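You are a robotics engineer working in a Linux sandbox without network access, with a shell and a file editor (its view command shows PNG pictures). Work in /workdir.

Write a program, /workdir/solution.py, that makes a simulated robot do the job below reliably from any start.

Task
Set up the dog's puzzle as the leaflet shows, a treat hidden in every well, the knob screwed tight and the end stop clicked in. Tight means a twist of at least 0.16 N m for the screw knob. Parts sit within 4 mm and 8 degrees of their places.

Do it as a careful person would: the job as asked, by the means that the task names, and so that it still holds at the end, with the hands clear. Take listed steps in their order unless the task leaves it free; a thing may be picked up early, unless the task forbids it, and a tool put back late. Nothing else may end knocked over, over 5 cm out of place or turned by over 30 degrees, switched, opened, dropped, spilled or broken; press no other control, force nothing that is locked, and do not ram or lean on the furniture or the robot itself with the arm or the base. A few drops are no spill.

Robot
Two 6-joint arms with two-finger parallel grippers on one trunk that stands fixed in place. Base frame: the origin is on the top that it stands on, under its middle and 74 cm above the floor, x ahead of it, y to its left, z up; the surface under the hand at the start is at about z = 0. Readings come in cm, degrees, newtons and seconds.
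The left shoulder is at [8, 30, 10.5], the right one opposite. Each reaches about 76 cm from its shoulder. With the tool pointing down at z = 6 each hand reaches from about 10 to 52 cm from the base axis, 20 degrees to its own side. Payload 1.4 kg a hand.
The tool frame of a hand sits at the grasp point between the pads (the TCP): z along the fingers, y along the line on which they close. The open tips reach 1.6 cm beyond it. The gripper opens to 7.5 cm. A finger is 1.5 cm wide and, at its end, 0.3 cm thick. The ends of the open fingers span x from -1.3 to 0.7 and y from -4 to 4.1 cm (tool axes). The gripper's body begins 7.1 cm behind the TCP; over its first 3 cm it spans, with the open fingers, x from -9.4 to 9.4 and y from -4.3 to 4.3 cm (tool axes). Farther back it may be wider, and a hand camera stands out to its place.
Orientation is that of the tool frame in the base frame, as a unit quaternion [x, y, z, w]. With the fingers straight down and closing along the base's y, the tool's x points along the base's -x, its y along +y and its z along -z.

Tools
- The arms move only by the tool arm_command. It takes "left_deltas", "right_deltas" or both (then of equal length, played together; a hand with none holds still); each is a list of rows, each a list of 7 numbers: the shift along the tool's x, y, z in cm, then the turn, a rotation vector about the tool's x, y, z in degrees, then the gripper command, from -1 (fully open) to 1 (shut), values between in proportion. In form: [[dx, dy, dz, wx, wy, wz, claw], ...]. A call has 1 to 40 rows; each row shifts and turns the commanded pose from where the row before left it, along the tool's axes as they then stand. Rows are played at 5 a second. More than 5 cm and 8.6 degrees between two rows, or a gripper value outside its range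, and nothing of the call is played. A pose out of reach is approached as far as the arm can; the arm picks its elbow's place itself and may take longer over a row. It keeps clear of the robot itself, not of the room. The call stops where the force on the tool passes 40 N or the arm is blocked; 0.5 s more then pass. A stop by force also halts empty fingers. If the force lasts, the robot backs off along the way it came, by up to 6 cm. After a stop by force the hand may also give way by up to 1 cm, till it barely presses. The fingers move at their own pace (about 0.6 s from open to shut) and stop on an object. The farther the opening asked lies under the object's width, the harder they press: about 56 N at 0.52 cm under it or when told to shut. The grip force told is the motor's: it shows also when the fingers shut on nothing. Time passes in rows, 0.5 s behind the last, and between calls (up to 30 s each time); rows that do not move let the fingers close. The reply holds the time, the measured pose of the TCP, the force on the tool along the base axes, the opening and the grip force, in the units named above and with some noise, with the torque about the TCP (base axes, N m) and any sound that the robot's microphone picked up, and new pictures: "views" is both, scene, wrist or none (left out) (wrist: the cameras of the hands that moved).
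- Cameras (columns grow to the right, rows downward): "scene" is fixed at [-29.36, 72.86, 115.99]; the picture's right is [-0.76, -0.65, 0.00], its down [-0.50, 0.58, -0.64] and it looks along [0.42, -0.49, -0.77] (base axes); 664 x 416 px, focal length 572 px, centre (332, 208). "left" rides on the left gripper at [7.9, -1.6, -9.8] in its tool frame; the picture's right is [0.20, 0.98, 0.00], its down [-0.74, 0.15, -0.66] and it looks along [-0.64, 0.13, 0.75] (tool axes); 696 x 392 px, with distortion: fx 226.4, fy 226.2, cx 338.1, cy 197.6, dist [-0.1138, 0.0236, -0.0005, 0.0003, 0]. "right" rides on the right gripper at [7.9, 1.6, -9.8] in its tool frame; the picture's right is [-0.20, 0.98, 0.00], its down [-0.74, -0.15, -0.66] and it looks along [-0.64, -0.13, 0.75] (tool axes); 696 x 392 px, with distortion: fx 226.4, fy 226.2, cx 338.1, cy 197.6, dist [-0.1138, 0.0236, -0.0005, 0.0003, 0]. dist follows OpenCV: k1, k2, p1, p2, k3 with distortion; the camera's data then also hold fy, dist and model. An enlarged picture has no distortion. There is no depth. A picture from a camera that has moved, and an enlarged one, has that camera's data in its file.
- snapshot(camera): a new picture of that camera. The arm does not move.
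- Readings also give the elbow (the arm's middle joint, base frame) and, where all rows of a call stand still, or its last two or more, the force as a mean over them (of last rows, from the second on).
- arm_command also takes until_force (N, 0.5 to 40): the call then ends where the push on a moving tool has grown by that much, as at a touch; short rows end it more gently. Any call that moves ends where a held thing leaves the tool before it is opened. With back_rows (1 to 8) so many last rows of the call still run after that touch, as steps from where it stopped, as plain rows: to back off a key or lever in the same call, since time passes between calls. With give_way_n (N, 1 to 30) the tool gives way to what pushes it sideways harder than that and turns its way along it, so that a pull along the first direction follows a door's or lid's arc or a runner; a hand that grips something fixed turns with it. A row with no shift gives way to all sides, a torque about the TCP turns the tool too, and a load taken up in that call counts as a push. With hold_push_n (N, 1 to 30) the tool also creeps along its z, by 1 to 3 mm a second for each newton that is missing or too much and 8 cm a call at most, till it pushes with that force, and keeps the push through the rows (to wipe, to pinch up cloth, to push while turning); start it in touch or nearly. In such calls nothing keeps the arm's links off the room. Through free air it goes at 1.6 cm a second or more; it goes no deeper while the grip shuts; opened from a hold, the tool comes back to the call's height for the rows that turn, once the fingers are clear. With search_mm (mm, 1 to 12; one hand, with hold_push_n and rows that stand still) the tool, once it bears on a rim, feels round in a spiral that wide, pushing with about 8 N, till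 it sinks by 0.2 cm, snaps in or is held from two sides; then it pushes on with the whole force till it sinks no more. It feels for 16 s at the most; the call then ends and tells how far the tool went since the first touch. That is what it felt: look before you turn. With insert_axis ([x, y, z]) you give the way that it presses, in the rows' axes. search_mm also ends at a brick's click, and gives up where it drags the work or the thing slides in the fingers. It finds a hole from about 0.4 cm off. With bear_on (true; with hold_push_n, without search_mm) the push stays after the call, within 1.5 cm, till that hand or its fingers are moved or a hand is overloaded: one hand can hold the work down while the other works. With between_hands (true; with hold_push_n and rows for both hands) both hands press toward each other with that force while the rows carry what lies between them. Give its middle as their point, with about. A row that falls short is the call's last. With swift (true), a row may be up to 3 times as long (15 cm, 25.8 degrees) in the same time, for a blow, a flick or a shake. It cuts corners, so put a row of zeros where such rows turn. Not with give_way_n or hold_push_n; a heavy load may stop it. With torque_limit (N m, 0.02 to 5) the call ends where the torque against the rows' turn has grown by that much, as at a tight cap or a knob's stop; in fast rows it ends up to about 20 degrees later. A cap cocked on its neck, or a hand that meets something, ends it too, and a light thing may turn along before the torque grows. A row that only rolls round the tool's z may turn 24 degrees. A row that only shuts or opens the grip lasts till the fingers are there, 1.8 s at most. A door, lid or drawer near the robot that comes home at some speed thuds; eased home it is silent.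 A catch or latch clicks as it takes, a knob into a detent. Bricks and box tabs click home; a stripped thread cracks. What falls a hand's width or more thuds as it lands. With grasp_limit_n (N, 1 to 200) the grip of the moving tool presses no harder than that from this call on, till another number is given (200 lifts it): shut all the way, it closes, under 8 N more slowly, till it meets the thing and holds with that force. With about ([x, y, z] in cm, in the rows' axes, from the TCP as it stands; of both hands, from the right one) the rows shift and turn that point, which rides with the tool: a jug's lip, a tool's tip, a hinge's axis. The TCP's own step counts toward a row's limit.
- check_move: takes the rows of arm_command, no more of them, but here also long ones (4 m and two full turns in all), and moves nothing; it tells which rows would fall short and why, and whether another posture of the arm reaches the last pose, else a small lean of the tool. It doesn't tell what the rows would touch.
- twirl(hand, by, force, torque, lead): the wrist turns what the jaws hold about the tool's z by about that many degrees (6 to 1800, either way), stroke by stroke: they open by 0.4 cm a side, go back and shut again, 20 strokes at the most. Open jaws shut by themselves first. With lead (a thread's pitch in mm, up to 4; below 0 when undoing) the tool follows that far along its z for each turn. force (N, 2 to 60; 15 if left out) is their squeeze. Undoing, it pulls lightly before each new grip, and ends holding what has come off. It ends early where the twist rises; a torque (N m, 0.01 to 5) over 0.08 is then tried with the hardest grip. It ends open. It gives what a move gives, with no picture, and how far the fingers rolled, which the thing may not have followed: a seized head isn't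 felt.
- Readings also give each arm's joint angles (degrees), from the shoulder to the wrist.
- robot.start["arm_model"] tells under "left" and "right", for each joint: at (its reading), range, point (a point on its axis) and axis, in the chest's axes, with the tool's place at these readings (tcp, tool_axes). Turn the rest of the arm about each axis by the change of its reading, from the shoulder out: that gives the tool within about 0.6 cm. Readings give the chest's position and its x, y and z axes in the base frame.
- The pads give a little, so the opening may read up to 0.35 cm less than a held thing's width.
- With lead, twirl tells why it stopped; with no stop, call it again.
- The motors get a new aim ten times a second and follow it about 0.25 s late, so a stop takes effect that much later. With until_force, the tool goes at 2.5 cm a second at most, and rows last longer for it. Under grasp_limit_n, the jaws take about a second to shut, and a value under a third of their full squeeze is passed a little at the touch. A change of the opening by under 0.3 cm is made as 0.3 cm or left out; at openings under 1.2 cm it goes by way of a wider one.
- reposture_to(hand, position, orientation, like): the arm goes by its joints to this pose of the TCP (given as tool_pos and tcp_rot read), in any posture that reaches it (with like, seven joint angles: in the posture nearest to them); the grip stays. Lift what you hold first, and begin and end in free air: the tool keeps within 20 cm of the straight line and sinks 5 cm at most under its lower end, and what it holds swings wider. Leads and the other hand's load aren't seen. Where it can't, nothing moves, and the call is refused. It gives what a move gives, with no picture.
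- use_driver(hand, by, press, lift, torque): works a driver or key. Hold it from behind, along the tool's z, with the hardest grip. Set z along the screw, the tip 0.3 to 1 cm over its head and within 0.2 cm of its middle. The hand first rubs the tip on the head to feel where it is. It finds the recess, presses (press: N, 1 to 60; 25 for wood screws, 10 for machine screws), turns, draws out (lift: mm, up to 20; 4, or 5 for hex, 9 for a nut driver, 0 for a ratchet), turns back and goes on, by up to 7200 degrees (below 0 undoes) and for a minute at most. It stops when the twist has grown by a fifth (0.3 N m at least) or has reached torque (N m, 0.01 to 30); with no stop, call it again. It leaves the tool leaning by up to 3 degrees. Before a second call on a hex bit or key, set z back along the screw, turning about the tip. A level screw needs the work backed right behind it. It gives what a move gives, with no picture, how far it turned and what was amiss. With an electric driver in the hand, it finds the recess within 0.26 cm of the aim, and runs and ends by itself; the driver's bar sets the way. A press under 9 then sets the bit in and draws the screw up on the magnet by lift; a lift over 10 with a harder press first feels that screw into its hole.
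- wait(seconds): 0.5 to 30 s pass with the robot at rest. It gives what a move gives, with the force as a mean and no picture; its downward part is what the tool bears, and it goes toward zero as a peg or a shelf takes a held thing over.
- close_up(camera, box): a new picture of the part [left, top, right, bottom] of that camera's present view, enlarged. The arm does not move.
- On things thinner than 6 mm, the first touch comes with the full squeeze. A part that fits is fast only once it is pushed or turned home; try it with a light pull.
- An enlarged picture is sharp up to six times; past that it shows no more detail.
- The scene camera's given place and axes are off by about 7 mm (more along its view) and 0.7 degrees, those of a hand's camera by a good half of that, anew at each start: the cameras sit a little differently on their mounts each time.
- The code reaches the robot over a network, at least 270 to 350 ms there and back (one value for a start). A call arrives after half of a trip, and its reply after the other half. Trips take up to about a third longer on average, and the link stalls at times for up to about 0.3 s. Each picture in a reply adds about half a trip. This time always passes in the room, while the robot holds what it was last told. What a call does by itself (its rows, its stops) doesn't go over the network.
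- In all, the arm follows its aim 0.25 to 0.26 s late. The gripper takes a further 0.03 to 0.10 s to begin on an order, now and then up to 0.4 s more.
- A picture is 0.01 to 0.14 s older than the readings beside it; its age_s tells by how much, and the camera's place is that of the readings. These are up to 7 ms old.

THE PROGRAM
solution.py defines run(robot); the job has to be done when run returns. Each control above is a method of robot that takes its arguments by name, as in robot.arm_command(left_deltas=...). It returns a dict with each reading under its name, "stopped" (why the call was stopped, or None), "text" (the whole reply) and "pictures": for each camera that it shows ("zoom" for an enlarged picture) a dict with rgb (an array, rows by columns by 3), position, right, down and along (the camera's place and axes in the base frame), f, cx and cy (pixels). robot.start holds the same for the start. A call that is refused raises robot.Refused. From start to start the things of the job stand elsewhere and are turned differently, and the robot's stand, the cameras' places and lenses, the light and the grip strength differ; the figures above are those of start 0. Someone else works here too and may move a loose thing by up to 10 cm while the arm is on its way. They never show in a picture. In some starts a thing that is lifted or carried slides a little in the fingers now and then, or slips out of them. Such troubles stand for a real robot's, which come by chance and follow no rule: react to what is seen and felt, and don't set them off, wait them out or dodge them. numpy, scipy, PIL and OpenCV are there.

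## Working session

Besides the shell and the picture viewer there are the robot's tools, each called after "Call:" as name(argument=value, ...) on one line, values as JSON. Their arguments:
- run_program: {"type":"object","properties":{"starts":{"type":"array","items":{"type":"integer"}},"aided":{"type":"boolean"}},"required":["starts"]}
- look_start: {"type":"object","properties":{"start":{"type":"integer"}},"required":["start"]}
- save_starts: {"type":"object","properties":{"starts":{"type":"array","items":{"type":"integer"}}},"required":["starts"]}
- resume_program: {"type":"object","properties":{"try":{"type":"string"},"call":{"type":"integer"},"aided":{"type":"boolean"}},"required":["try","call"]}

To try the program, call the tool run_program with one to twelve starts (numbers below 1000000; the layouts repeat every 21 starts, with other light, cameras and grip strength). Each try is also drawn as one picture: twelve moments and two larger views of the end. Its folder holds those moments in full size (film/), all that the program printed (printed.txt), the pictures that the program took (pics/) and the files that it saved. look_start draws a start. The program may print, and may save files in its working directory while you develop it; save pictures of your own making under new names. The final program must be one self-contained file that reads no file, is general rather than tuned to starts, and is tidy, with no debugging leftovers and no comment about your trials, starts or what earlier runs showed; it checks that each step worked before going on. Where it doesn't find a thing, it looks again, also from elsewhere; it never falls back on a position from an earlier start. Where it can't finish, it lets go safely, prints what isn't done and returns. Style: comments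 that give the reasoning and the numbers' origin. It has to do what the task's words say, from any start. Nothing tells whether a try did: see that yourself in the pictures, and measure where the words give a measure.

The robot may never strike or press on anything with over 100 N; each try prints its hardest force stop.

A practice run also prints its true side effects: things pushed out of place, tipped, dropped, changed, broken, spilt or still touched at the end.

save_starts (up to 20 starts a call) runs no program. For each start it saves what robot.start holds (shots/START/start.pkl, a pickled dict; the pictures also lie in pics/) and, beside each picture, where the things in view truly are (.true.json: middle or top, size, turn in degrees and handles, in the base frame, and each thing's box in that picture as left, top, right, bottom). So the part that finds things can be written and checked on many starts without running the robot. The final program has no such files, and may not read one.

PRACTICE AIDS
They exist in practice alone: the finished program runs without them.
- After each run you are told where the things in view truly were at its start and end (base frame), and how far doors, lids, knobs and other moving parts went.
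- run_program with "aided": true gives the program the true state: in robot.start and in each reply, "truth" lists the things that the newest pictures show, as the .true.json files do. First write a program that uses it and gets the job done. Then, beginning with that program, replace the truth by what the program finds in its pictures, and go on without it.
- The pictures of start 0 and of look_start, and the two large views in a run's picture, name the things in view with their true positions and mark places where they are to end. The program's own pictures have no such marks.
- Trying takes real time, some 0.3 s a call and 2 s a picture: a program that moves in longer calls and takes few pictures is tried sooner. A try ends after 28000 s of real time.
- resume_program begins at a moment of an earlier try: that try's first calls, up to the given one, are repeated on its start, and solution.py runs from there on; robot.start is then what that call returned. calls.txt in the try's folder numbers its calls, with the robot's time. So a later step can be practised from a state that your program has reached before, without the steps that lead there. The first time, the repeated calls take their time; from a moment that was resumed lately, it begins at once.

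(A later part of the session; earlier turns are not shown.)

```bash
cd /workdir; cat src/d_arm.py
```

```text
# ---------------------------------------------------------------------------
# The arms: their kinematics, where they truly are, and how to move them.
# ---------------------------------------------------------------------------

class Linkage:
    """Closed-form kinematics from robot.start['arm_model']. The joints are, alike for both arms:
    swing about z, shoulder, elbow and wrist pitch, wrist yaw, and roll."""

    def __init__(self, start, name):
        model = start['arm_model'][name]
        self.sign = -1 if name == 'left' else 1
        points = np.array(model['point']) + start['chest position']
        q = self.from_readings(model['at'])
        self.base = np.r_[points[0, :2], points[1, 2]]
        local = (points - self.base) @ rz(q[0])
        self.stem = local[1, 0]
        self.upper, self.fore = norm(local[3] - local[1]), norm(local[4] - local[3])
        self.bend = bearing((local[4] - local[3])[::-2]) - q[1] - q[2]
        self.wrist = (local[5] - local[4]) @ ry(q[1:4].sum())[:, 2]
        self.tip = np.zeros(3)
        self.tip = apply(inv(self.tool(q)), np.array(model['tcp']) + start['chest position'])
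        ends = np.array([self.from_readings(end) for end in np.array(model['range']).T])
        self.low, self.high = ends.min(0), ends.max(0)

    def from_readings(self, j):
        return np.array([self.sign * j[0], j[1], j[3], j[4], self.sign * (j[5] - 90), self.sign * j[6]])

    def chain(self, q):
        """The joints' places and axes, and the tool's pose."""
        R = rz(q[0])
        shoulder = self.base + R[:, 0] * self.stem
        elbow = shoulder + R @ ry(q[1])[:, 2] * self.upper
        wrist = elbow + R @ ry(q[1] + q[2] + self.bend)[:, 2] * self.fore
        pitched = R @ ry(q[1] + q[2] + q[3])
        hub = wrist + pitched[:, 2] * self.wrist
        hand = pitched @ rx(q[4]) @ rz(q[5])
        return (np.array([self.base, shoulder, elbow, wrist, hub, hub]),
                np.array([R[:, 2], R[:, 1], R[:, 1], R[:, 1], pitched[:, 0], hand[:, 2]]),
                pose(hand, hub + hand @ self.tip))

    def tool(self, q):
        return self.chain(q)[2]

    def joints(self, T):
        """The elbow-up posture for a tool pose, whatever the joints' limits; None if too far."""
        hub = T[:3, 3] - T[:3, :3] @ self.tip - self.base
        swing = bearing(hub)
        R = rz(swing).T @ T[:3, :3]
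        pitch = np.degrees(np.arctan2(R[0, 2], R[2, 2])) % 360
        v = rz(swing).T @ hub - ry(pitch)[:, 2] * self.wrist - [self.stem, 0, 0]
        c = (v @ v - self.upper ** 2 - self.fore ** 2) / (2 * self.upper * self.fore)
        if abs(c) > 1:
            return None
        fold = np.arccos(c)
        shoulder = bearing(v[::-2]) - bearing([self.upper + self.fore * c, self.fore * np.sin(fold)])
        elbow = np.degrees(fold) - self.bend
        return np.array([swing, shoulder, elbow, pitch - shoulder - elbow,
                         np.degrees(np.arcsin(-R[1, 2])), bearing(R[1, 1::-1])])

    def weight_torques(self, q):
        """N m about each joint, from rough masses (kg) of the links and the hand."""
        places, axes, T = self.chain(q)
        centres = np.array([places[1:3].mean(0), places[2:4].mean(0), places[3:5].mean(0),
                            apply(T, [-3.5, 0, -10])])
        masses = np.array([1.5, 1.0, 0.5, 1.0]) * (np.arange(4) >= np.array([0, 0, 1, 2, 3, 3])[:, None])
        lever = masses @ centres - masses.sum(1)[:, None] * places
        return 0.098 * (lever[:, 0] * axes[:, 1] - lever[:, 1] * axes[:, 0])


class Calibration:
    """A Kalman filter over the board's place and each arm's reading errors.

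    An arm's true pose is its read one with: an offset at each joint, flex under the arm's weight,
    backlash against the last motion, a base that stands a little off, and a local rest that fades
    as the arm moves on. The camera's mount error comes on top. Every view of the board measures
    their sum, and every view of the fingers the mount."""

    OFFSET, FLEX, LASH, BASE, LOCAL, MOUNT = (slice(6 * i, 6 * i + 6) for i in range(6))
    MEAN = np.array([[0, .4, 0, 0, 0, 0], [0, .04, .07, .5, .6, .6], [-.15, -.04, 0, -.02, -.02, -.05],
                     [0] * 6, [0] * 6, [0] * 6]).ravel()
    SIGMA = np.array([[.6, .7, .7, 2, 2, 2], [1e-3, .03, .05, .3, .5, .6], [.04] * 6,
                      [.7, .7, .4, .6, .9, .3], [.03, .03, .03, .07, .07, .07], [.35] * 3 + [.4] * 3]).ravel()

    def __init__(self):
        self.x = np.r_[np.zeros(3), self.MEAN, self.MEAN]
        self.P = spread(1, 1, 1, *self.SIGMA, *self.SIGMA)

    @staticmethod
    def span(arm):
        first = 3 if arm.name == 'left' else 39
        return slice(first, first + 36)

    @property
    def board(self):
        return pose(rz(self.x[2]), [*self.x[:2], 0])

    def reset_board(self, x, y, yaw, sigma):
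        self.x[:3] = x, y, yaw
        self.P[:3] = self.P[:, :3] = 0
        self.P[:3, :3] = spread(sigma, sigma, 1.5 * sigma)

    def fade(self, arm, travel):
        k = np.arange(len(self.x))[self.span(arm)][self.LOCAL]
        keep = np.exp(-travel / 25)
        self.x[k] *= keep
        self.P[k] *= keep
        self.P[:, k] *= keep
        self.P[k, k] += (1 - keep ** 2) * self.SIGMA[self.LOCAL] ** 2

    def chain(self, arm, q, sense):
        x, link = self.x[self.span(arm)], arm.link
        places, axes, T = link.chain(q + x[self.OFFSET] + x[self.FLEX] * link.weight_torques(q)
                                     + x[self.LASH] * sense)
        stand = shift(*link.base) @ from_step(x[self.BASE]) @ shift(*-link.base)
        return apply(stand, places), axes @ stand[:3, :3].T, stand @ T @ from_step(x[self.LOCAL])

    def mount(self, arm):
        return arm.mount @ from_step(self.x[self.span(arm)][self.MOUNT])

    def camera(self, arm, q, sense):
        """The camera's true pose, and its step (in its own frame) for a step of each unknown."""
        places, axes, T = self.chain(arm, q, sense)
        C = T @ self.mount(arm)
        back = adjoint(inv(C))
        turns = back @ np.r_[np.radians(np.cross(places, axes)).T, axes.T]
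        H = np.zeros((6, len(self.x)))
        H[:, self.span(arm)] = np.c_[turns, turns * arm.link.weight_torques(q), turns * sense,
                                     back @ adjoint(shift(*arm.link.base)), back @ adjoint(T), np.eye(6)]
        return C, H

    def board_seen(self, arm, q, sense):
        """The board's pose in the camera's frame, and its steps likewise."""
        C, H = self.camera(arm, q, sense)
        H = -adjoint(inv(self.board) @ C) @ H
        H[:2, :2], H[5, 2] = rz(-self.x[2])[:2, :2], 1
        return inv(C) @ self.board, H

    def fingers_seen(self, arm):
        """The tool's pose in the camera's frame, and its steps likewise."""
        H = np.zeros((6, len(self.x)))
        H[:, self.span(arm)][:, self.MOUNT] = -adjoint(self.mount(arm))
        return inv(self.mount(arm)), H

    def surprise(self, predict, fit):
        """The squared Mahalanobis distance of a fit from what was expected."""
        T, H = predict()
        miss = to_step(inv(T) @ fit.T)
        return miss @ np.linalg.solve(np.eye(6) + fit.information @ H @ self.P @ H.T, fit.information @ miss)

    def update(self, predict, fit):
        """Take in a fit of what `predict` gives; iterated, as the first errors are degrees."""
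        x0 = self.x.copy()
        for _ in range(3):
            T, H = predict()
            gain = self.P @ H.T @ np.linalg.solve(np.eye(6) + fit.information @ H @ self.P @ H.T,
                                                  fit.information)
            self.x = x0 + gain @ (to_step(inv(T) @ fit.T) + H @ (self.x - x0))
        self.P = self.P - gain @ H @ self.P
        self.P = (self.P + self.P.T) / 2


def upright(position, yaw, lean=0.0, toward=None):
    """A tool pose with the fingers down and the camera looking toward the bearing `yaw`;
    `lean` tips the fingers toward the bearing `toward`."""
    toward = yaw if toward is None else toward
    return pose(rz(toward) @ ry(-lean) @ rz(yaw - toward) @ ry(180), position)


class Arm:
    """One arm. `q` is its posture as read and `aim` the posture that it is commanded to."""

    OPEN = 7.5
    # Friction leaves each joint short of its command by about this much (degrees).
    FRICTION = np.array([0.12, 0.48, 0.42, 0.32, 0.26, 0.24])
    # Beyond that, each gives a degree to this much torque (N m); both are from the arm's readings.
    STIFFNESS = np.array([1.4, 1.4, 1.4, 0.17, 0.17, 0.13])

    def __init__(self, robot, name, calibration):
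        self.robot, self.name, self.calibration = robot, name, calibration
        self.link = Linkage(robot.start, name)
        self.q = self.link.joints(self.read_pose(robot.start))
        self.aim, self.doubt = self.q.copy(), 0.5
        self.sense = np.zeros(6)
        self.claw, self.gap = -1.0, self.OPEN
        self.held, self.heard = None, ''
        self.reply = robot.start
        self.lens = View(robot.start['pictures'][name])
        self.mounts = []
        self.take(robot.start)

    def read_pose(self, reply):
        return pose(Rotation.from_quat(reply[self.name + '_tcp_rot']).as_matrix(), reply[self.name + '_tool_pos'])

    def take(self, reply):
        """Note a reply's readings."""
        read = self.read_pose(reply)
        q = self.link.joints(read)
        if q is None:
            q = self.link.from_readings(reply[self.name + '_joint angles'])
        moved = q - self.q
        # The gears' play is taken up within about 0.3 degrees.
        self.sense = np.clip(self.sense + np.sign(moved) * np.maximum(np.abs(moved) - 0.05, 0) / 0.15, -1, 1)
        self.calibration.fade(self, np.abs(moved).max())
        self.q, self.reply, self.gap = q, reply, reply[self.name + '_finger_gap']
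        self.heard += str(reply.get('heard') or '')
        if self.name in (reply.get('pictures') or {}) and len(self.mounts) < 12:
            self.mounts.append(inv(read) @ View(reply['pictures'][self.name], self.lens.white).told)
            self.mount = self.mounts[0] @ from_step(np.mean([to_step(inv(self.mounts[0]) @ M)
                                                             for M in self.mounts], 0))
        return moved

    def tool(self, q=None):
        """Where the tool truly is, now or at the readings q."""
        return self.calibration.chain(self, self.q if q is None else q, self.sense)[2]

    def solve(self, T, margin=2.0):
        """The readings at which the tool truly has the pose T; None beyond the joints' limits."""
        want = q = self.link.joints(T)
        for _ in range(2):
            if q is None or (q < self.link.low - 6).any() or (q > self.link.high + 6).any():
                return None
            got = self.link.joints(self.tool(q))
            q = None if got is None else q + want - got
        if q is None or (q < self.link.low + margin).any() or (q > self.link.high - margin).any():
            return None
        return q

    def command(self, rows, **options):
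        reply = self.robot.arm_command(**{self.name + '_deltas': rows}, **options)
        return reply, self.take(reply)

    def still(self, count=1):
        return [[0.0] * 6 + [self.claw]] * count

    def lose_aim(self):
        """After a stop the robot takes the measured pose for its command."""
        self.aim, self.doubt = self.q.copy(), 1.0

    def follow(self, postures, rest=1, free=True, **options):
        """One row for each posture. Each joint is led by its friction, so that it arrives.
        Returns why the arm stopped, or None."""
        aims, last = [self.aim], self.q
        for q in postures:
            step, aim = q - last, aims[-1]
            led = q + self.FRICTION * np.sign(step)
            # A joint that need not move keeps its command, short of what would drag it off.
            kept = np.clip(aim + step, q - 1.3 * self.FRICTION, q + 1.3 * self.FRICTION)
            led = np.where(np.abs(step) > 0.04, led, kept)
            led = np.clip(led, self.link.low + 0.3, self.link.high - 0.3)
            delta = to_step(inv(self.link.tool(aim)) @ self.link.tool(led))
            parts = int(max(norm(delta[:3]) / 4.7, norm(delta[3:]) / 8.2)) + 1
            aims += [aim + (led - aim) * (k + 1) / parts for k in range(parts)]
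            last = q
        poses = [self.link.tool(aim) for aim in aims]
        rows = [[*map(float, to_step(inv(a) @ b)), self.claw] for a, b in zip(poses, poses[1:])] + self.still(rest)
        views, before = options.pop('views', None), self.q
        for first in range(0, len(rows), 40):
            extra = {'views': views} if views and first + 40 >= len(rows) else {}
            reply, _ = self.command(rows[first:first + 40], **options, **extra)
            short = next((text for key, text in reply.items() if 'out of reach' in key), None)
            if reply['stopped'] or (short and free):
                self.lose_aim()
            elif short:
                # The call has ended at the row that fell short, and what it pressed stays pressed.
                row = first + int(re.findall(r'\d+', short + ' 1')[0])
                self.aim, self.doubt = aims[min(row, len(aims)) - 1], 1.0
            if reply['stopped'] or short:
                return reply['stopped'] or short
        self.aim = aim = aims[-1]
        if len(postures) > 1:
            ending = postures[-1] - postures[max(len(postures) - 3, 0)]
            self.sense = np.where(np.abs(ending) > 0.5, np.sign(ending), self.sense)
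        if free:
            # Where a joint was driven, it rests one friction short of the true command.
            driven = np.abs(aim - last) > 0.9 * self.FRICTION
            driven &= np.abs(last - before) > 0.04
            self.aim = aim + driven * self.doubt * (self.q - last)
            self.doubt = max(0.6 * self.doubt, 0.6)
        return None

    def bearing_down(self, q, force):
        """The command that makes the pads press straight down from the posture q. The wrist is so soft
        that a deeper aim would tilt the tool, so each joint is led by just its share of the torque."""
        places, axes, T = self.link.chain(q)
        torques = (axes * np.cross((apply(T, PADS) - places) / 100, [0, 0, -force])).sum(1)
        return q + torques / self.STIFFNESS

    def press(self, q, force):
        return self.follow(between(self.aim, self.bearing_down(q, force), 0.7), rest=3, free=False)

    @property
    def twist(self):
        """The torque (N m) against a clockwise turn of the upright tool; 0.08 of it can be friction."""
        return self.reply[self.name + '_torque'][2]

    def line(self, T, step=2.0):
        """Postures along the straight way to the true pose T; None if it leaves the arm's reach."""
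        start = self.tool()
        delta = to_step(inv(start) @ T)
        n = int(max(norm(delta[:3]) / step, norm(delta[3:]) / 5)) + 1
        postures = [self.solve(start @ from_step(delta * (k + 1) / n), 0.8) for k in range(n)]
        return None if any(q is None for q in postures) else postures

    def grip(self, gap, force=None):
        self.claw = self.claw_for(gap)
        for _ in range(3):
            if not self.command(self.still(2), **({'grasp_limit_n': force} if force else {}))[0]['stopped']:
                break
            self.lose_aim()   # a stop halts the fingers too

    def claw_for(self, gap):
        return float(np.clip(1 - 2 * gap / self.OPEN, -1, 1))

    def view(self, picture=None):
        """A picture of the hand's camera; a new one if none is given."""
        picture = picture or self.robot.snapshot(camera=self.name)['pictures'][self.name]
        view = View(picture, self.lens.white)
        view.arm, view.sense, view.gap = self, self.sense, self.gap
        view.q = self.link.joints(view.told @ inv(self.mount))
        return self.locate(view)

    def locate(self, view):
        """Give a view the camera's true pose, as well as it is known by now."""
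        view.mount = self.calibration.mount(self)
        view.pose = self.calibration.camera(self, view.q, view.sense)[0]
        view.blocked = [apply(inv(view.mount), piece) for piece in fingers(view.gap) + hand_body(view.gap)]
        return view

    def close_up(self, points, pad=12):
        """An enlarged picture of these points; past six times it would show no more."""
        uv = self.lens.pixels(apply(inv(self.tool() @ self.calibration.mount(self)), points))
        size = self.lens.size
        half = size / 2 * np.clip(((np.ptp(uv, axis=0) + 2 * pad) / size).max(), 1 / 6, 0.9)
        middle = np.clip((uv.min(0) + uv.max(0)) / 2, half, size - 1 - half)
        box = [int(round(v)) for v in (*middle - half, *middle + half)]
        return self.view(self.robot.close_up(camera=self.name, box=box)['pictures']['zoom'])

    def find_fingers(self, view):
        """Learn how the camera sits on its mount from the outline of the fingers."""
        def edges_of(T):
            edges = outline(fingers(view.gap), T, 'dark', 0.1)
            return edges[edges.point[:, 2] > -4]

        T, H = self.calibration.fingers_seen(self)
        prior = H @ self.calibration.P @ H.T + spread(*[0.03] * 6)
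        fit = fit_pose(view, edges_of, T, prior, coarse_pose(view, edges_of, T, prior))
        if fit.share > 0.6:
            # The wedge is only modelled to about 0.03 cm and 0.4 degrees.
            doubt = spread(0.03, 0.02, 0.03, 0.4, 0.4, 0.4)
            fit.information = np.linalg.solve(np.eye(6) + fit.information @ doubt, fit.information)
            self.calibration.update(lambda: self.calibration.fingers_seen(self), fit)
        return fit.share > 0.6

    def outline(self, gap):
        return hand_skin(round(gap, 1), round(self.mount[1, 3], 1))

    def skin(self, q, gap):
        """Points on the fingers, on the rest of the hand, and on the wrist and forearm."""
        places, axes, T = self.calibration.chain(self, q, self.sense)
        tips, body = self.outline(gap)
        # The wrist's yaw motor sticks out 10.5 cm ahead; it and the forearm are 7 cm thick.
        spine = np.array(between(places[4] + 9 * axes[4], places[4], 2) + between(places[3], places[2], 3))
        links = (spine[:, None] + 3.5 * np.array([axes[3], -axes[3], [0, 0, -1]])).reshape(-1, 3)
        nose = places[4] + 10.5 * axes[4] + 3.5 * np.array([axes[3], -axes[3], T[:3, 2]])
        return apply(T, tips), apply(T, body), np.vstack([links, nose])


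@cache
def hand_skin(gap, camera_y):
    def lines(corners, step):
        return [p for a, b in itertools.combinations(corners, 2) for p in [a] + between(a, b, step)]

    def thinned(points, step):
        points = np.array(points)
        return points[np.unique(np.round(points / step), axis=0, return_index=True)[1]]

    tips = [p for piece in fingers(gap) for p in lines(piece, 0.4)]
    # The camera is a 2.4 cm cube on a stalk that comes from the wrist.
    camera = np.array([8.6, camera_y, -10.7])
    body = [p for piece in hand_body(gap) for p in lines(piece, 1.0)]
    body += lines(camera + block(*[(-1.5, 1.5)] * 3), 1.0) + between(camera, np.array([-1.0, 0, -15]), 1.0)
    return np.vstack([thinned(tips, 0.5), *fingers(gap)]), thinned(body, 1.4)
```

```bash
cd /workdir; cat src/e_world.py
```

```text
# ---------------------------------------------------------------------------
# What is where: the board, the loose parts, and what the hands must keep clear of.
# ---------------------------------------------------------------------------

@dataclass(eq=False)
class Thing:
    """A part that was seen: where, how well its shape matched, and from how far."""

    part: Part
    pose: np.ndarray
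    quality: float = 1.0
    distance: float = 0.0

    @property
    def middle(self):
        return apply(self.pose, [0, 0, self.part.height / 2])

    @property
    def fallen(self):
        return lean_of(self.pose) > 15

    @property
    def footing(self):
        """The level frame under it, at the height of what it lies on."""
        return pose(rz(yaw_of(self.pose)), [*self.pose[:2, 3], apply(self.pose, self.part.corners)[:, 2].min()])

    def lines_up(self, view, other):
        """Could the two be one and the same blob of a picture?"""
        aside = np.cross(other.middle - self.middle, unit(view.pose[:3, 3] - self.middle))
        return other.part.colour == self.part.colour and norm(aside) < 1.5 + 0.3 * self.part.radius

    def pieces(self, T=np.eye(4)):
        return [apply(T @ self.pose, piece) for piece in self.part.pieces]


def board_features():
    edges = circle_edges(0.78, TOP, STOP_HOLE, 'dark', 20) + circle_edges(0.54, TOP, PEG_HOLE, 'dark', 16)
    for well in DISC_WELLS + SLIDE_WELLS:
        edges += circle_edges(WELL_RADIUS, TOP, well, 'dark')
    for colour, well in RING_WELLS.items():
        edges += circle_edges(2.94, TOP + 0.02, well, colour)
    for s in (-1, 1):
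        edges += line_edges((-19, 10 * s, TOP), (19, 10 * s, TOP), (0, s, 0), 'wood')
        edges += line_edges((19 * s, -10, TOP), (19 * s, 10, TOP), (s, 0, 0), 'wood')
    return edges


class Grid:
    """Square cells over the table; the first index goes with x."""

    LOW, HIGH = np.array([-20.0, -90.0]), np.array([80.0, 90.0])

    def __init__(self, cell):
        self.cell = cell
        self.shape = tuple(np.round((self.HIGH - self.LOW) / cell).astype(int))
        x, y = np.meshgrid(*(low + cell * np.arange(n) for low, n in zip(self.LOW, self.shape)), indexing='ij')
        self.points = np.stack([x, y, 0 * x], -1)

    def index(self, P):
        k = np.clip(np.round((P[..., :2] - self.LOW) / self.cell).astype(int), 0, np.array(self.shape) - 1)
        return k[..., 0], k[..., 1]

    def paint(self, image, corners, value):
        corners = np.round(8 * (corners[:, 1::-1] - self.LOW[::-1]) / self.cell).astype(np.int32)
        cv2.fillConvexPoly(image, cv2.convexHull(corners), float(value), shift=3)

    def stacked(self, pieces):
        """The height of the highest piece over each cell."""
        image = np.zeros(self.shape, np.float32)
        for piece in sorted(pieces, key=lambda piece: piece[:, 2].max()):
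            self.paint(image, piece, piece[:, 2].max())
        return image

    def disc(self, radius):
        k = np.arange(-round(radius / self.cell), round(radius / self.cell) + 1)
        return (np.hypot(*np.meshgrid(k, k)) <= k[-1] + 0.3).astype(np.uint8)

    def opened(self, mask, radius):
        return cv2.morphologyEx(mask.astype(np.uint8), cv2.MORPH_OPEN, self.disc(radius))


COARSE, FINE = Grid(0.5), Grid(0.25)


class Heights:
    """How high things stand over the table, with their outlines widened by each margin.
    Doubtful things are kept clear of where there is a choice, so the narrowest map leaves them out."""

    def __init__(self, sure, likely):
        self.widened = [cv2.dilate(sure, FINE.disc(0.25))]
        self.widened += [cv2.dilate(likely, FINE.disc(margin)) for margin in (0.6, 1.2, 2.0)]

    def room(self, points, level):
        return (points[:, 2] - self.widened[level][FINE.index(points)]).min()


class World:
    FEATURES = board_features()

    def __init__(self):
        self.calibration = Calibration()
        self.loose = []    # things in the base frame
        self.placed = []   # things in the board's frame
        self.mistaken = []  # things that a close look didn't bear out
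        # For each cell of the table: was it ever seen bare, and what covers it in the best view?
        self.bare = np.zeros(COARSE.shape, bool)
        self.cover = {name: np.zeros(COARSE.shape, bool) for name in ('wood', 'white', 'red')}
        self.seen_from = np.full(COARSE.shape, np.inf)

    @property
    def board(self):
        return self.calibration.board

    def board_edges(self, view, T, held=None):
        """The board's edges that show: on its far sides, and behind nothing."""
        edges = self.FEATURES
        near_side = ((inv(T)[:3, 3] - edges.point) * edges.out).sum(1) > -0.5
        edges = edges[~((edges.colour == 'wood') & near_side)]
        pieces = [apply(T, piece) for piece in FITTINGS] + view.blocked
        pieces += [piece for thing in self.placed if thing.part is not TREAT for piece in thing.pieces(T)]
        pieces += held.pieces(inv(view.mount)) if held else []
        return edges[~covered(apply(T, edges.point), pieces, 0.01)]

    def search_board(self, view, doubt):
        """Look for a wooden rectangle amid table, then tell its ends apart by the wells. `doubt` is
        how far off (cm) the view's own pose may put it."""
        points = COARSE.points[::2, ::2] + [0, 0, TOP]
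        uv = view.project(points)
        evidence = (view.read(view.maps['wood'], uv) - view.read(view.maps['table'], uv)) * view.sees(points)
        x, y = np.meshgrid(np.arange(-25.0, 26), np.arange(-25.0, 26), indexing='ij')
        best = (-np.inf,)
        for yaw in range(0, 180, 4):
            outside = (np.abs(np.stack([x, y], -1) @ rz(yaw)[:2, :2]) - [19, 10]).max(-1)
            kernel = np.where(outside < 0, 1.0, -1.5 * ((outside > 1) & (outside < 4)))
            score = cv2.filter2D(evidence, -1, kernel, borderType=cv2.BORDER_CONSTANT)
            score[(np.abs(points[..., :2] - [30, 0]) > [22, 45]).any(-1)] = -np.inf
            best = max(best, (score.max(), yaw, *points.reshape(-1, 3)[score.argmax(), :2]))
        prior = spread(doubt, doubt, 0.3 * doubt, doubt, doubt, 4)
        fits = []
        for yaw in (best[1], best[1] - 180):
            T = inv(view.pose) @ pose(rz(yaw), [*best[2:], 0])
            edges_of = partial(self.board_edges, view, held=view.arm and view.arm.held)
            fits.append(fit_pose(view, edges_of, T, prior, coarse_pose(view, edges_of, T, prior)))
        worse, fit = sorted(fits, key=lambda f: f.count)
        if fit.count < 70 or fit.share < 0.4 or fit.count < 1.3 * worse.count:
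            return False
        middle = view.at_height(view.pixels(apply(fit.T, [0, 0, TOP])), TOP)
        self.calibration.reset_board(*middle[:2], yaw_of(view.pose @ fit.T), doubt)
        return True

    def see_board(self, view):
        """Fit the board in a hand's picture and learn from it. True if it was seen, False if it
        isn't where it should be, None if too little of it would show."""
        arm, calibration = view.arm, self.calibration
        predict = partial(calibration.board_seen, arm, view.q, view.sense)
        edges_of = partial(self.board_edges, view, held=arm.held)
        T, H = predict()
        prior = 2 * H @ calibration.P @ H.T + spread(0.1, 0.1, 0.02, 0.05, 0.05, 0.2)
        fit = fit_pose(view, edges_of, T, prior, reaches=(5, 3, 2))
        if fit.expected < 70:
            return None
        if fit.share < 0.75:
            prior += spread(0.5, 0.5, 0, 0, 0, 1)
            fit = fit_pose(view, edges_of, T, prior, coarse_pose(view, edges_of, T, prior))
        if fit.share < 0.6 or fit.count < 45:
            return False
        if calibration.surprise(predict, fit) > 40:
            calibration.P[:3, :3] += spread(3, 3, 5)   # it has been moved
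        calibration.update(predict, fit)
        arm.locate(view)
        return True

    def sunk(self, view, points):
        """Which points the camera would have to look through the board's wood to see."""
        points, eye = (apply(inv(self.board), p) for p in (points, view.pose[:3, 3]))
        ray = points[:, None] + unit(eye - points)[:, None] * np.arange(0.2, 4, 0.1)[:, None]
        solid = (ray[..., 2] < TOP) & (norm(ray[..., None, :2] - WELLS).min(-1) > WELL_RADIUS - 0.08)
        for piece in FITTINGS:
            solid |= ((ray > piece.min(0) - 0.05) & (ray < piece.max(0) + 0.05)).all(-1)
        return solid.any(1)

    def shortfall(self, T, gap):
        """How much higher than the pose T the hand must stay, for the fingers to keep 0.25 cm to the
        side of the wells' rims and of the channel's walls."""
        points = apply(inv(self.board) @ T, finger_edges(round(gap, 1)))
        floor = np.where(norm(points[:, None, :2] - WELLS).min(1) < WELL_RADIUS - 0.25, WELL_FLOOR, TOP)
        for piece in FITTINGS:
            over = ((points > piece.min(0) - 0.25) & (points < piece.max(0) + 0.25))[:, :2].all(1)
            floor = np.maximum(floor, over * piece[:, 2].max())
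        return max((floor - points[:, 2]).max(), 0)

    def on_board(self, point):
        return (np.abs(apply(inv(self.board), point)[:2]) < [19, 10]).all()

    def note_table(self, view):
        distance = norm(COARSE.points - view.pose[:3, 3])
        uv = view.project(COARSE.points)
        seen = view.sees(COARSE.points) & (distance < 3.2 * view.pose[2, 3])
        # Specks of the table's colour also turn up in the leaflet's print.
        table = (seen & (view.read(view.maps['table'], uv) > 0.6)).astype(np.uint8)
        _, labels, sizes, _ = cv2.connectedComponentsWithStats(table, connectivity=4)
        self.bare |= (table > 0) & (sizes[labels, 4] * COARSE.cell ** 2 > 30)
        better = seen & (distance / view.pose[2, 3] < self.seen_from)
        self.seen_from[better] = distance[better] / view.pose[2, 3]
        for name, mask in self.cover.items():
            mask[better] = view.read(view.maps[name], uv)[better] > 0.5

    def on_table(self, point):
        """Is a point within the table's outline? What lies on the next bench is someone else's."""
        outline = cv2.convexHull(COARSE.points[self.bare][:, :2].astype(np.float32))
        return cv2.pointPolygonTest(outline, tuple(map(float, point[:2])), False) >= 0

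    def tall(self):
        """The leaflet, the kibble box and whatever else stands at the back: wide stretches where
        the table has never been seen and that reach to its far edge."""
        mask = (~self.bare & (COARSE.points[..., 0] > 38)).astype(np.uint8)
        COARSE.paint(mask, apply(self.board, SLAB * 1.1), 0)
        for thing in self.loose:
            if thing.quality > 0.75 and thing.part in (TREAT, DISC):
                COARSE.paint(mask, ring(thing.part.radius + 3, 0, thing.middle), 0)
        labels = cv2.connectedComponents(COARSE.opened(mask, 3.5))[1]
        core = np.isin(labels, labels[-1]) & (labels > 0)
        # Opening has rounded off the corners. They are given back, but not a part that lies in front.
        whole = cv2.dilate(core.astype(np.uint8), COARSE.disc(1.5)) & mask
        return cv2.morphologyEx(whole, cv2.MORPH_OPEN, np.ones((1, 15), np.uint8)) > 0

    def sightings(self, view, parts):
        """Every blob of the picture that has the colour and the shape of one of these parts."""
        found, names = [], {part.colour: part.colour for part in parts}
        if 'white' in names:
            # With its shaded sides a white part is whole; without them it stands out from white paper.
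            names['pale'] = 'white'
        for name, colour in names.items():
            mask = ((view.maps[name] > 0.45) & view.free).astype(np.uint8)
            # Where two other colours meet, their mix makes thin lines of this one.
            mask = cv2.morphologyEx(mask, cv2.MORPH_OPEN, np.ones((3, 3), np.uint8))
            count, labels, boxes, centres = cv2.connectedComponentsWithStats(mask)
            for k in range(1, count):
                corners = np.array([boxes[k, :2], boxes[k, :2] + boxes[k, 2:4]])
                if boxes[k, 4] < 20:
                    continue
                window = window_round(view, corners, 6 + 0.5 * boxes[k, 2:4].max())
                blob, band = grown(view, labels[window] == k, window)
                found += [self.match(view, part, blob, band, window, centres[k])
                          for part in parts if part.colour == colour]
        found = sorted((thing for thing in found if thing and thing.quality > 0.55), key=lambda thing: -thing.quality)
        return [thing for k, thing in enumerate(found) if not any(thing.lines_up(view, other) for other in found[:k])]

    def floors(self, part, point):
        """What a part may lie on near a point: each floor's colour and the foot's height."""
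        floors = [('table', 0.0)] + ([part.perch] if part.perch else [])
        return floors + [('wood', TOP)] * bool(self.on_board(point))

    def perches(self, part):
        """The middles of the things off the board that have the colour of a part's perch."""
        if not part.perch:
            return []
        ahead = COARSE.points[..., 0] > 0
        mask = (self.cover[part.perch[0]] & ~self.bare & ~self.tall() & ahead).astype(np.uint8)
        COARSE.paint(mask, apply(self.board, SLAB * 1.15), 0)
        _, _, boxes, centres = cv2.connectedComponentsWithStats(COARSE.opened(mask, 0.5))
        return [COARSE.LOW + COARSE.cell * centres[k, ::-1] for k in 1 + np.argsort(-boxes[1:, 4])[:3]]

    def match(self, view, part, blob, band, window, centre):
        """The pose in which a part covers a blob best, or None if the size is all wrong."""
        distance = norm(view.at_height(centre, 1) - view.pose[:3, 3])
        best = None
        for tilt in (0, *part.tumbles):
            # With so many more poses to choose from, a fallen part has to match better.
            rest, liking = part.resting(rx(tilt)), 0.92 if tilt else 1
            if tilt and (distance > 45 or (best and best.quality > 0.82)):
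                break
            for colour, floor in self.floors(part, view.at_height(centre, TOP + 0.3)):
                P = shift(z=floor) @ rest
                P = shift(*view.at_height(centre, floor + 1)[:2] - apply(P, [0, 0, part.height / 2])[:2]) @ P
                drawn = sketch(view, part, inv(view.pose) @ P, window).sum()
                if not (0.3 * drawn < blob.sum() < 2 * drawn and -15 < P[0, 3] < 72 and abs(P[1, 3]) < 85):
                    continue
                # The floor's colour should surround it; a perch is narrow, so less of that will do.
                share = view.maps[colour][window][band].sum() / (band.sum() + 1)
                support = 0.7 + 0.3 * min(share / (0.4 if floor else 0.7), 1)
                middle = shift(*apply(P, [0, 0, part.height / 2]))
                period = 360 if tilt else part.period
                for yaw in np.linspace(0, period, int(period / 12) or 1, endpoint=False):
                    Q, quality = match_blob(view, part, blob, window, middle @ pose(rz(yaw)) @ inv(middle) @ P)
                    if not best or quality * liking * support > best.quality:
                        best = Thing(part, Q, quality * liking * support, distance / view.zoom)
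        return best

    def notice(self, view, parts):
        """Bring the list of loose things up to date with a picture."""
        self.note_table(view)
        found = self.sightings(view, parts)
        for old in [thing for thing in self.loose if thing.part in parts]:
            sight = view.pose[:3, 3] - old.middle
            again = [new for new in found if old.lines_up(view, new)]
            for new in again[:1]:
                if new.quality + 0.003 * (old.distance - new.distance) > old.quality - 0.1:
                    self.loose.remove(old)
                else:
                    found.remove(new)
            # From steeply above nothing hides it: if its colour isn't there, it has gone.
            if not again and unit(sight)[2] > 0.65 and norm(sight) < 60:
                colour = filled(view, old.part, old.pose)
                if colour is not None and colour < 0.15:
                    self.loose.remove(old)
        tall = self.tall()
        home = [thing.middle for thing in self.placed]
        for new in found:
            local = apply(inv(self.board), new.middle)
            # An empty well is about as dark as the knob, and so are the robot's own plates.
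            through = apply(inv(self.board), view.at_height(view.project(new.middle), TOP))
            in_well = new.part in (TREAT, KNOB) and norm(through[:2] - WELLS).min() < WELL_RADIUS
            on_robot = any((np.abs(new.middle[:2] - middle) < half).all() for middle, half in PLATES)
            known = any(norm(local - middle) < 1.5 for middle in home)
            doubted = new.quality < 0.8 and any(old.part is new.part and norm(old.middle - new.middle) < 2
                                                for old in self.mistaken)
            away = tall[COARSE.index(new.middle)] or not self.on_table(new.middle)
            if not (in_well or on_robot or known or doubted or away):
                self.loose.append(new)

    def pinpoint(self, view, thing):
        """The share of a sighted thing's edges that a close-up bears out, and its exact pose."""
        part, rest = thing.part, inv(thing.footing) @ thing.pose
        A, tilt = adjoint(inv(rest)), 4 if thing.fallen else 0.2
        prior = A @ spread(0.3, 0.3, 0.5, tilt, 0.2, 10 if part.period or thing.fallen else 0.1) @ A.T
        # A rough sighting may have a slide's sides or the knob's flats the wrong way round.
        turns = (0, 90) if part in SLIDES.values() else (0, 12, 24) if part is KNOB else (0,)
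        fits = [measure(view, part, thing.pose @ pose(rz(turn)), prior) for turn in turns]

        def over_floor(fit):
            foot = (view.pose @ fit.T @ inv(rest))[:3, 3]
            return min((foot[2] - z for _, z in self.floors(part, foot)), key=abs)

        # Such a fit makes up for the wrong size by a wrong distance, which takes it off its floor.
        fit = max(fits, key=lambda fit: fit.count * fit.share * np.exp(-(over_floor(fit) / 0.8) ** 2))
        if fit.count < 20:
            return 0.0, thing.pose
        # The floor that it lies on fixes its height better than its size in the picture does.
        P, above = view.pose @ fit.T, over_floor(fit)
        level = pose(rz(yaw_of(P @ inv(rest))), (P @ inv(rest))[:3, 3])
        prior = A @ spread(1, 1, 0.08 if abs(above) < 0.35 or level[2, 3] < 0 else 0.5, tilt, 0.01, 10) @ A.T
        return fit.share, blend(view, fit, shift(z=-above) @ level @ rest, prior)[0]

    def likeliest(self, part):
        """The things that may be this part, best first. Pictures on the leaflet match badly
        unless seen from afar, so near sightings count for more."""
        tall = self.tall()
        things = [t for t in self.loose if t.part is part and not tall[COARSE.index(t.middle)]]
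        return sorted(things, key=lambda thing: 0.002 * thing.distance - thing.quality)

    def heights(self, without=None):
        """The height map of all but the arms and the thing `without`."""
        tall, hidden = self.tall(), ~self.bare
        # The leaflet leans back by over 20 degrees; the red box stands straight.
        heights = np.minimum(np.cumsum(tall, 0) * COARSE.cell * 2.6 + 1, 40) * tall
        heights[tall & (cv2.dilate(COARSE.opened(self.cover['red'] & hidden, 1), COARSE.disc(3)) > 0)] = 40
        for name, width, height in (('white', 1.5, TRAY_RIM), ('wood', 1.0, RACK_TOP)):
            mask = hidden & self.cover[name]
            if name == 'white':
                mask = cv2.morphologyEx(mask.astype(np.uint8), cv2.MORPH_CLOSE, COARSE.disc(1.5)) & hidden
            heights = np.maximum(heights, height * COARSE.opened(mask, width))
        heights = cv2.resize(heights.astype(np.float32), FINE.shape[::-1], interpolation=cv2.INTER_NEAREST)
        if without:
            under = np.zeros_like(heights)
            FINE.paint(under, ring(without.part.radius + 1, 0, without.middle), 1)
            heights[under > 0] = np.minimum(heights[under > 0], max(without.footing[2, 3], 0))
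        pieces = [apply(self.board, piece) for piece in [SLAB, *FITTINGS]] + MAST
        pieces += [piece for thing in self.placed for piece in thing.pieces(self.board)]
        loose = [thing for thing in self.loose if thing is not without and thing.quality > 0.62]
        # A corner of the tray can match the end stop by up to 0.78.
        sure = [piece for thing in loose if thing.part is TREAT or thing.quality > 0.8 for piece in thing.pieces()]
        likely = [piece for thing in loose for piece in thing.pieces()]
        return Heights(*(np.maximum(heights, FINE.stacked(pieces + more)) for more in (sure, likely)))
```

```bash
cd /workdir; cat src/f_plan.py
```

```text
# ---------------------------------------------------------------------------
# Planning: which hand takes a part and how, and the way there.
# ---------------------------------------------------------------------------

# Grasps differ in yaw and in lean about the closing line, which leaves the pads upright.
# 18 degrees divide both the knob's flats and a half turn; leaning out adds 19 cm of reach.
YAWS = np.arange(0, 360, 18)
LEANS = (0, 12, 22, 30, 39, -15, -30)
SLACK = 1.8   # the fingers open this much wider than what they take


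def grasp_pose(part, yaw, lean):
    """The tool's pose in a part's frame: the pads' middle on its axis, the tips at their height."""
    T = upright((0, 0, 0), yaw, lean)
    pad = apply(T, PADS)
    lowest = apply(T, [[FINGER[0][1], 0, TIP], [FINGER_FRONT, 0, TIP]])[:, 2].min()
    return shift(-pad[0], -pad[1], part.tips - lowest) @ T


def rise_over(thing, T):
    """How far over the grasp T the hand waits, with the tips well above the thing."""
    return apply(thing.pose, thing.part.corners)[:, 2].max() - apply(T, [0, 0, TIP])[2] + 1.8


def folded(costs, part):
    """The costs of placing a part by each grasp, turned whichever way it looks the same."""
    steps = int(part.period // YAWS[1]) or 1
    return np.min([np.roll(costs, k, -1) for k in range(0, len(YAWS), steps)], 0)


@dataclass
class Plan:
    cost: float
    arm: Arm = None
    grasp: np.ndarray = None    # the tool in the part's frame
    width: float = 0            # between the pads
    halfway: np.ndarray = None  # where the part is set down for a new grasp, if it has to be


class Planner:
    # The cost of a stance by the widest margin of the height map that it keeps.
    CROWDING = (6.0, 2.0, 0.4, 0.0)

    def __init__(self, world, arms):
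        self.world, self.arms = world, arms
        self.active = arms[0]   # the other one is folded away
        self.shunned = []       # tool poses near which something has gone wrong
        self.barred = []        # arms and postures at which a travel was halted

    def other(self, arm):
        return self.arms[arm is self.arms[0]]

    def off_the_arms(self, arm, q, gap):
        """The hand's room toward the robot itself. The robot's guard goes by the readings, and halts
        the hand 4 to 5.3 cm from the axes of its column and upper arm, and up to 4.7 cm from the
        base's axis. A folded arm takes up 9 cm."""
        (foot, shoulder, elbow, *_), _, T = arm.link.chain(q)
        points = apply(T, np.vstack(arm.outline(gap)))
        axes = [(foot * [1, 1, 0], shoulder), (shoulder, elbow), (np.zeros(3), np.array([0, 0, 20.0]))]
        own = min(off_line(points, a, b) for a, b in axes)
        return min(own - 4, norm(points[:, :2] - self.other(arm).link.base[:2]).min() - 9)

    def cost(self, arm, T, gap, heights, rise, spare=3, force=0):
        """How awkward a tool pose is; infinite if it or the pose `rise` above it can't be had with
        `spare` degrees left in each joint, or if the robot's guard wouldn't let it press down with
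        that force. What is clear of a height map stays so on the way up."""
        q = arm.solve(T, spare)
        high = None if q is None else arm.solve(shift(z=rise) @ T, spare)
        if high is None:
            return np.inf
        postures = np.array([q, high] + ([arm.bearing_down(q, force)] if force else []))
        margin = np.min([postures - arm.link.low, arm.link.high - postures])
        room = min(self.off_the_arms(arm, posture, gap) for posture in postures)
        if room < 0.28 * spare or margin < 1:
            return np.inf
        tips, body, links = arm.skin(q, gap)
        short = 0
        if tips[:, 2].min() < TOP and self.world.on_board(T[:3, 3]):
            # The height map is too coarse for the wells. A treat must get 0.7 cm below the rim.
            short = self.world.shortfall(T, gap)
            tips[:, 2] = np.maximum(tips[:, 2], LIP_TOP)
        bulk = np.vstack([body, links])
        levels = [k for k in range(4) if heights.room(tips, k) > -0.05 and heights.room(bulk, min(k + 1, 3)) > 0.8]
        if not levels or short > 0.9:
            return np.inf
        steps = [to_step(inv(S) @ T) for S in self.shunned]
        troubles = sum(norm(step[:3]) < 7 and norm(step[3:]) < 25 for step in steps)
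        return (self.CROWDING[levels[-1]] + (5 / margin) ** 2 + (q[4] / 30) ** 2 + (q[5] / 90) ** 2
                + 6 * max(1.7 - room, 0) ** 2 + 3 * short + 3 * troubles)

    def costs(self, part, P, heights, rise=None, wanted=True, force=0):
        """The cost of each arm, lean and yaw for taking up a part at the pose P or, with a `rise`
        to come down from, for putting it there."""
        costs = np.full((2, len(LEANS), len(YAWS)), np.inf)
        gap = part.width + (part.let_go if rise else SLACK)
        rise = rise or part.height - part.tips + 1.8
        for a, l, y in np.argwhere(np.broadcast_to(wanted & (YAWS % (part.flats or 1) == 0), costs.shape)):
            T = P @ grasp_pose(part, YAWS[y], LEANS[l])
            costs[a, l, y] = self.cost(self.arms[a], T, gap, heights, rise, force=force) + (LEANS[l] / 25) ** 2
        return costs

    def stations(self, goal):
        """The poses that a held part has to take on the board, and how far it hovers above them."""
        poses = [shift(z=max(-goal.press, 0)) @ goal.entry]
        if goal.part is KNOB:
            poses += [goal.pose @ pose(rz(-KNOB.flats))]   # the wrist needs room for a stroke
        return [self.world.board @ P for P in poses], goal.hover - poses[0][2, 3]

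    def goal_costs(self, goal):
        heights, part, costs = self.world.heights(), goal.part, 0
        poses, rise = self.stations(goal)
        for P in poses:
            costs = np.maximum(costs, self.costs(part, P, heights, rise, costs < np.inf, goal.force))
        if part is KNOB:
            costs[:, 1:] = np.inf   # it is screwed about the tool's own axis
        return folded(costs, part)

    def pick_costs(self, thing, loyalty=0.5):
        """The costs of taking a thing up; `loyalty` is added for leaving the arm's present posture."""
        part = thing.part
        # One that only leans is gripped across the way that it leans.
        wanted = (YAWS % 180 == 90) & (lean_of(thing.pose) < 50) if thing.fallen else True
        costs = self.costs(part, thing.pose, self.world.heights(thing), wanted=wanted)
        for a, l, y in np.argwhere(costs < np.inf):
            T = thing.pose @ grasp_pose(part, YAWS[y], LEANS[l])
            costs[a, l, y] += loyalty * min(norm(to_step(inv(self.arms[a].tool()) @ T)[3:]) / 20, 1)
        return costs

    def choose(self, part, costs, halfway=None, extra=0.0):
        a, l, y = np.unravel_index(costs.argmin(), costs.shape)
        return Plan(costs.min() + extra, self.arms[a], grasp_pose(part, YAWS[y], LEANS[l]), part.width, halfway)

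    def free_spots(self, thing, arms):
        """Bare places on the table, the handiest for these arms first."""
        heights = self.world.heights(thing).widened[1][::2, ::2]
        free = ((heights < 0.3) & self.world.bare).astype(np.uint8)
        room = cv2.distanceTransform(free, cv2.DIST_L2, 5) * COARSE.cell - thing.part.radius
        points = COARSE.points
        reaches = [norm(points[..., :2] - arm.link.base[:2]) for arm in arms]
        rank = sum(((reach - 30) / 10) ** 4 for reach in reaches) - np.minimum(room, 4)
        rank[(room < 0.7) | (points[..., 0] < 5) | (np.abs(points[..., 1]) > 55)] = np.inf
        while rank.min() < 40:
            spot = points.reshape(-1, 3)[rank.argmin()]
            rank[norm(points - spot) < 5] = np.inf
            yield spot

    def plan(self, thing, placing, loyalty):
        """The best grasp for a thing, given the costs of placing it. If no grasp serves well at both
        ends, it is set down on the way, to be taken afresh by either hand."""
        part, picking = thing.part, self.pick_costs(thing, loyalty)
        if picking.min() == np.inf:
            return self.rescue(thing)
        best = self.choose(part, picking + placing)
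        if best.cost < picking.min() + placing.min() + 8 or placing.min() == np.inf:
            return best
        arms = [self.arms[costs.min((1, 2)).argmin()] for costs in (picking, placing)]
        heights = self.world.heights(thing)
        wanted = ((picking < np.inf) | (placing < np.inf)).any(-1, keepdims=True)
        allowed = np.where(YAWS % (part.flats or 1) == 0, 0, np.inf)
        for count, spot in enumerate(self.free_spots(thing, arms)):
            # Each yaw in the room is rated once, as the part's round twin would be.
            there = self.costs(replace(part, flats=0), shift(*spot), heights, wanted=wanted)
            for k, yaw in enumerate(YAWS):
                by_grasp = np.roll(there, -k, -1) + allowed
                plan = self.choose(part, picking + by_grasp, pose(rz(yaw), spot), (by_grasp + placing).min() + 3)
                best = min(best, plan, key=lambda p: p.cost)
            if count >= (2 if best.cost < 25 else 8):
                break
        return best

    def resting_place(self, arm, thing, grasp, gap, R, spots):
        """The cost and the pose for setting a thing down on one of these spots, tilted by R."""
        heights, rest = self.world.heights(thing), thing.part.resting(R)
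        poses = [pose(rz(yaw), spot) @ rest for spot in spots for yaw in YAWS]
        return min(((self.cost(arm, shift(z=0.4) @ P @ grasp, gap, heights, 2.1, 2), P) for P in poses),
                   key=lambda choice: choice[0], default=(np.inf, None))

    def rescue(self, thing):
        """A plan for a thing that has fallen over or can't be had by a usual grasp. It is taken
        across its x axis, and turned up about that as far as the hand can lean: from 50 degrees
        one way to 40 the other. Failing that, it is laid down in a handier place."""
        part, heights, best = thing.part, self.world.heights(thing), Plan(np.inf)
        now = lean_of(thing.pose)
        tilts = [(tilt, 3 * tilt / (part.rights + 1)) for tilt in np.linspace(0, part.rights, 3) if tilt <= now]
        tilts += [(tilt, 30 + tilt / 10) for tilt in part.tumbles if tilt < now + 20]
        for arm, (height, width) in itertools.product(self.arms, part.holds):
            spots, tips = list(itertools.islice(self.free_spots(thing, [arm]), 3)), hand_skin(width + 0.4, 0)[0]
            # The tips go down nearly to the floor, or stay above the tray's rim.
            for side, lean, clear in itertools.product((90, 270), range(-35, 50, 7), (0.25, 0.6)):
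                T = upright(apply(thing.pose, [0, 0, height]), yaw_of(thing.pose) + side, lean) @ shift(*-PADS)
                T = shift(z=max(thing.footing[2, 3] + clear - apply(T, tips)[:, 2].min(), 0)) @ T
                cost = self.cost(arm, T, width + SLACK, heights, rise_over(thing, T))
                cost += (lean / 35) ** 2 + width / 2 + clear
                descent = np.vstack([apply(shift(z=z) @ T, tips) for z in (-0.1, 0.5, 1, 2)])
                if cost >= best.cost or any(inside(descent, piece).any() for piece in thing.pieces()):
                    continue
                grasp = inv(thing.pose) @ T
                for tilt, more in tilts:
                    if cost + more < best.cost and lean_of(pose(rx(tilt)) @ grasp) > 120:
                        placing, P = self.resting_place(arm, thing, grasp, width + 1, rx(tilt), spots)
                        best = min(best, Plan(cost + more + placing, arm, grasp, width, P), key=lambda p: p.cost)
        return best

    def best_turn(self, arm, goal):
        """The handiest turn of the held part among those that look the same, and its cost.
        A grasp never comes out quite as planned, so it is granted a little more than a plan."""
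        heights, gap, (poses, rise) = self.world.heights(), arm.gap + goal.part.let_go, self.stations(goal)
        turns = [pose(rz(yaw)) for yaw in np.arange(0, 360, goal.part.period or 9)]
        tools = [[shift(z=0.5) @ P @ turn @ inv(arm.held.pose) for P in poses] for turn in turns]
        costs = [max(self.cost(arm, T, gap, heights, rise - 0.5, 1.2, goal.force) for T in these) for these in tools]
        return turns[int(np.argmin(costs))], min(costs)

    def pusher(self, part, start, end):
        """The arm for pushing a slide by its knob from one place along the channel to another, and
        the pose of its shut fingers in the slide's frame. Their flat side pushes best, then their
        straight front edge; their slanting back would press the slide down."""
        heights, best = self.world.heights(), (np.inf, None, None)
        for yaw, lean in itertools.product(YAWS, LEANS):
            T = shift(z=0.15) @ grasp_pose(part, yaw, lean)
            blade = apply(T, hand_skin(0, 0)[0])
            blade = blade[blade[:, 2] < part.height - 0.2]
            leading = blade[blade[:, 0] < blade[:, 0].min() + 0.6].mean(0)
            T = shift(part.width / 2 - blade[:, 0].min(), -leading[1]) @ T
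            awkward = min(abs(wrap(yaw - 90, 180)) / 20, 2) ** 2 + 5 * (abs(yaw - 180) < 60) + (lean / 20) ** 2
            for arm in self.arms:
                cost = 0
                for x in np.linspace(start, end, 6):
                    if cost + awkward < best[0]:
                        cost = max(cost, self.cost(arm, self.world.board @ shift(x, CHANNEL_Y, TOP) @ T, 0, heights, 3))
                best = min(best, (cost + awkward + (arm is not self.active), arm, T), key=lambda choice: choice[0])
        return best[1:]

    def viewpoint(self, spot):
        """The arm and posture for a look at a spot from above."""
        heights, best = self.world.heights(), (np.inf, None, None)
        for arm, short, lean, roll in itertools.product(self.arms, (2, 7, 12, -5), (0, 20), (0, -60, 60)):
            yaw = bearing(spot - arm.link.base[:2]) + roll
            T = upright([*spot - short * rz(yaw)[:2, 0], 12], yaw, lean)
            cost = self.cost(arm, T, arm.gap, heights, 1) + abs(short - 2) / 2 + (arm is not self.active)
            best = min(best, (cost, arm, arm.solve(T)), key=lambda choice: choice[0])
        return best[1:]

    @staticmethod
    def load(arm, q):
        return apply(arm.tool(q) @ arm.held.pose, arm.held.part.corners[::3]) if arm.held else np.zeros((0, 3))

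    def points(self, arm, q):
        """The hand with its load, and the links behind it."""
        tips, body, links = arm.skin(q, arm.gap)
        return np.vstack([tips, body, self.load(arm, q)]), links

    def raised(self, arm, q, height):
        """Postures from q straight up, till all of the hand is at that height. Where the arm is
        stretched too far for that, it swings up about its shoulder."""
        postures, T = [q], arm.tool(q)
        rise = height - self.points(arm, q)[0][:, 2].min()
        for z in between(np.zeros(1), np.array([rise]), 2.0) if rise > 0.1 else ():
            q = arm.solve(shift(z=z[0]) @ T, 1)
            if q is None:
                now = arm.tool(postures[-1])[:3, 3]
                swing = np.degrees((T[2, 3] + z[0] - now[2]) / norm((now - arm.link.base)[:2]))
                q = postures[-1] - swing * np.eye(6)[1]
            postures.append(q)
        return postures

    @staticmethod
    def tucked(arm, azimuth, reach=24, roll=0, lean=0):
        """The hand drawn in and high up, where it can swing over everything on the table."""
        spot = arm.link.base * [1, 1, 0] + rz(azimuth) @ [reach, 0, 15]
        return arm.link.joints(upright(spot, azimuth + roll, lean, azimuth))

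    def wander(self, arm, start, goal, clear):
        """A way between two postures where no plain one will do: from both ends, straight stretches
        are grown toward random postures until they meet. None if they don't."""
        rng, trees = np.random.default_rng(0), ([[start]], [[goal]])
        low, high = sorted([start[0], goal[0]])
        for _ in range(200):
            via = self.tucked(arm, *rng.uniform([low - 15, 14, -100, -20], [high + 15, 34, 100, 20]))
            met = True
            for tree in trees:
                way = min(tree, key=lambda way: norm(way[-1] - via))
                stretch = between(way[-1], via.clip(arm.link.low + 3, arm.link.high - 3), 5)
                free = list(itertools.takewhile(clear, stretch))
                tree.append(way + free + free[-1:])
                met &= len(free) == len(stretch)
            if met:
                return trees[0][-1] + trees[1][-1][::-1]
        return None

    def route(self, arm, goal):
        """Postures that lead up, across and down to the posture `goal`; None if there is no way.
        The arm trails its command, so it pauses at the corners."""
        heights, columns = self.world.heights(), np.array([one.link.base[:2] for one in self.arms])

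        def clear(q, level):
            hand, links = self.points(arm, q)
            # A load, which the robot's guard doesn't know of, keeps off the 5 cm thick columns too.
            return (heights.room(np.vstack([hand, links]), level) > 0.3 * level
                    and self.off_the_arms(arm, q, arm.gap) > 0.5 * level - 0.3
                    and norm(self.load(arm, q)[:, None, :2] - columns).min(initial=9) > 5.8
                    and not any(one is arm and np.abs(q - halt).max() < 8 for one, halt in self.barred))

        # Every loose part is lower than 4.7 cm, so a hand at 5.8 also clears one that was moved.
        ups, downs = ([self.raised(arm, q, height) for height in (5.8, 9.2, 12.5)] for q in (arm.q, goal))
        first, last = self.tucked(arm, arm.q[0]), self.tucked(arm, goal[0])
        detours = ([], [self.tucked(arm, (arm.q[0] + goal[0]) / 2)], [first], [last], [first, last])
        for level, vias, (up, down) in itertools.product((3, 2), detours, zip(ups, downs)):
            corners = [up[-1], *vias, down[-1]]
            across = [q for a, b in zip(corners, corners[1:]) for q in between(a, b, 5)]
            if all(clear(q, level) for q in across):
                return up[1:] + up[1:][-1:] + across + (down[::-1] if len(down) > 1 else [])
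        # One of the ends is in a tight place. The margins widen with the distance from them.
        up, down = (max(lifts[::-1], key=lambda lift: clear(lift[-1], 1)) for lifts in (ups, downs))
        for widest in (3, 1):
            def roomy(q):
                return clear(q, min(widest, 1 + int(np.abs(q - [up[-1], down[-1]]).max(1).min() / 15)))

            across = between(up[-1], down[-1], 5)
            across = across if all(map(roomy, across)) else self.wander(arm, up[-1], down[-1], roomy)
            if across:
                return up[1:] + up[-1:] + across + down[::-1]
        return None
```

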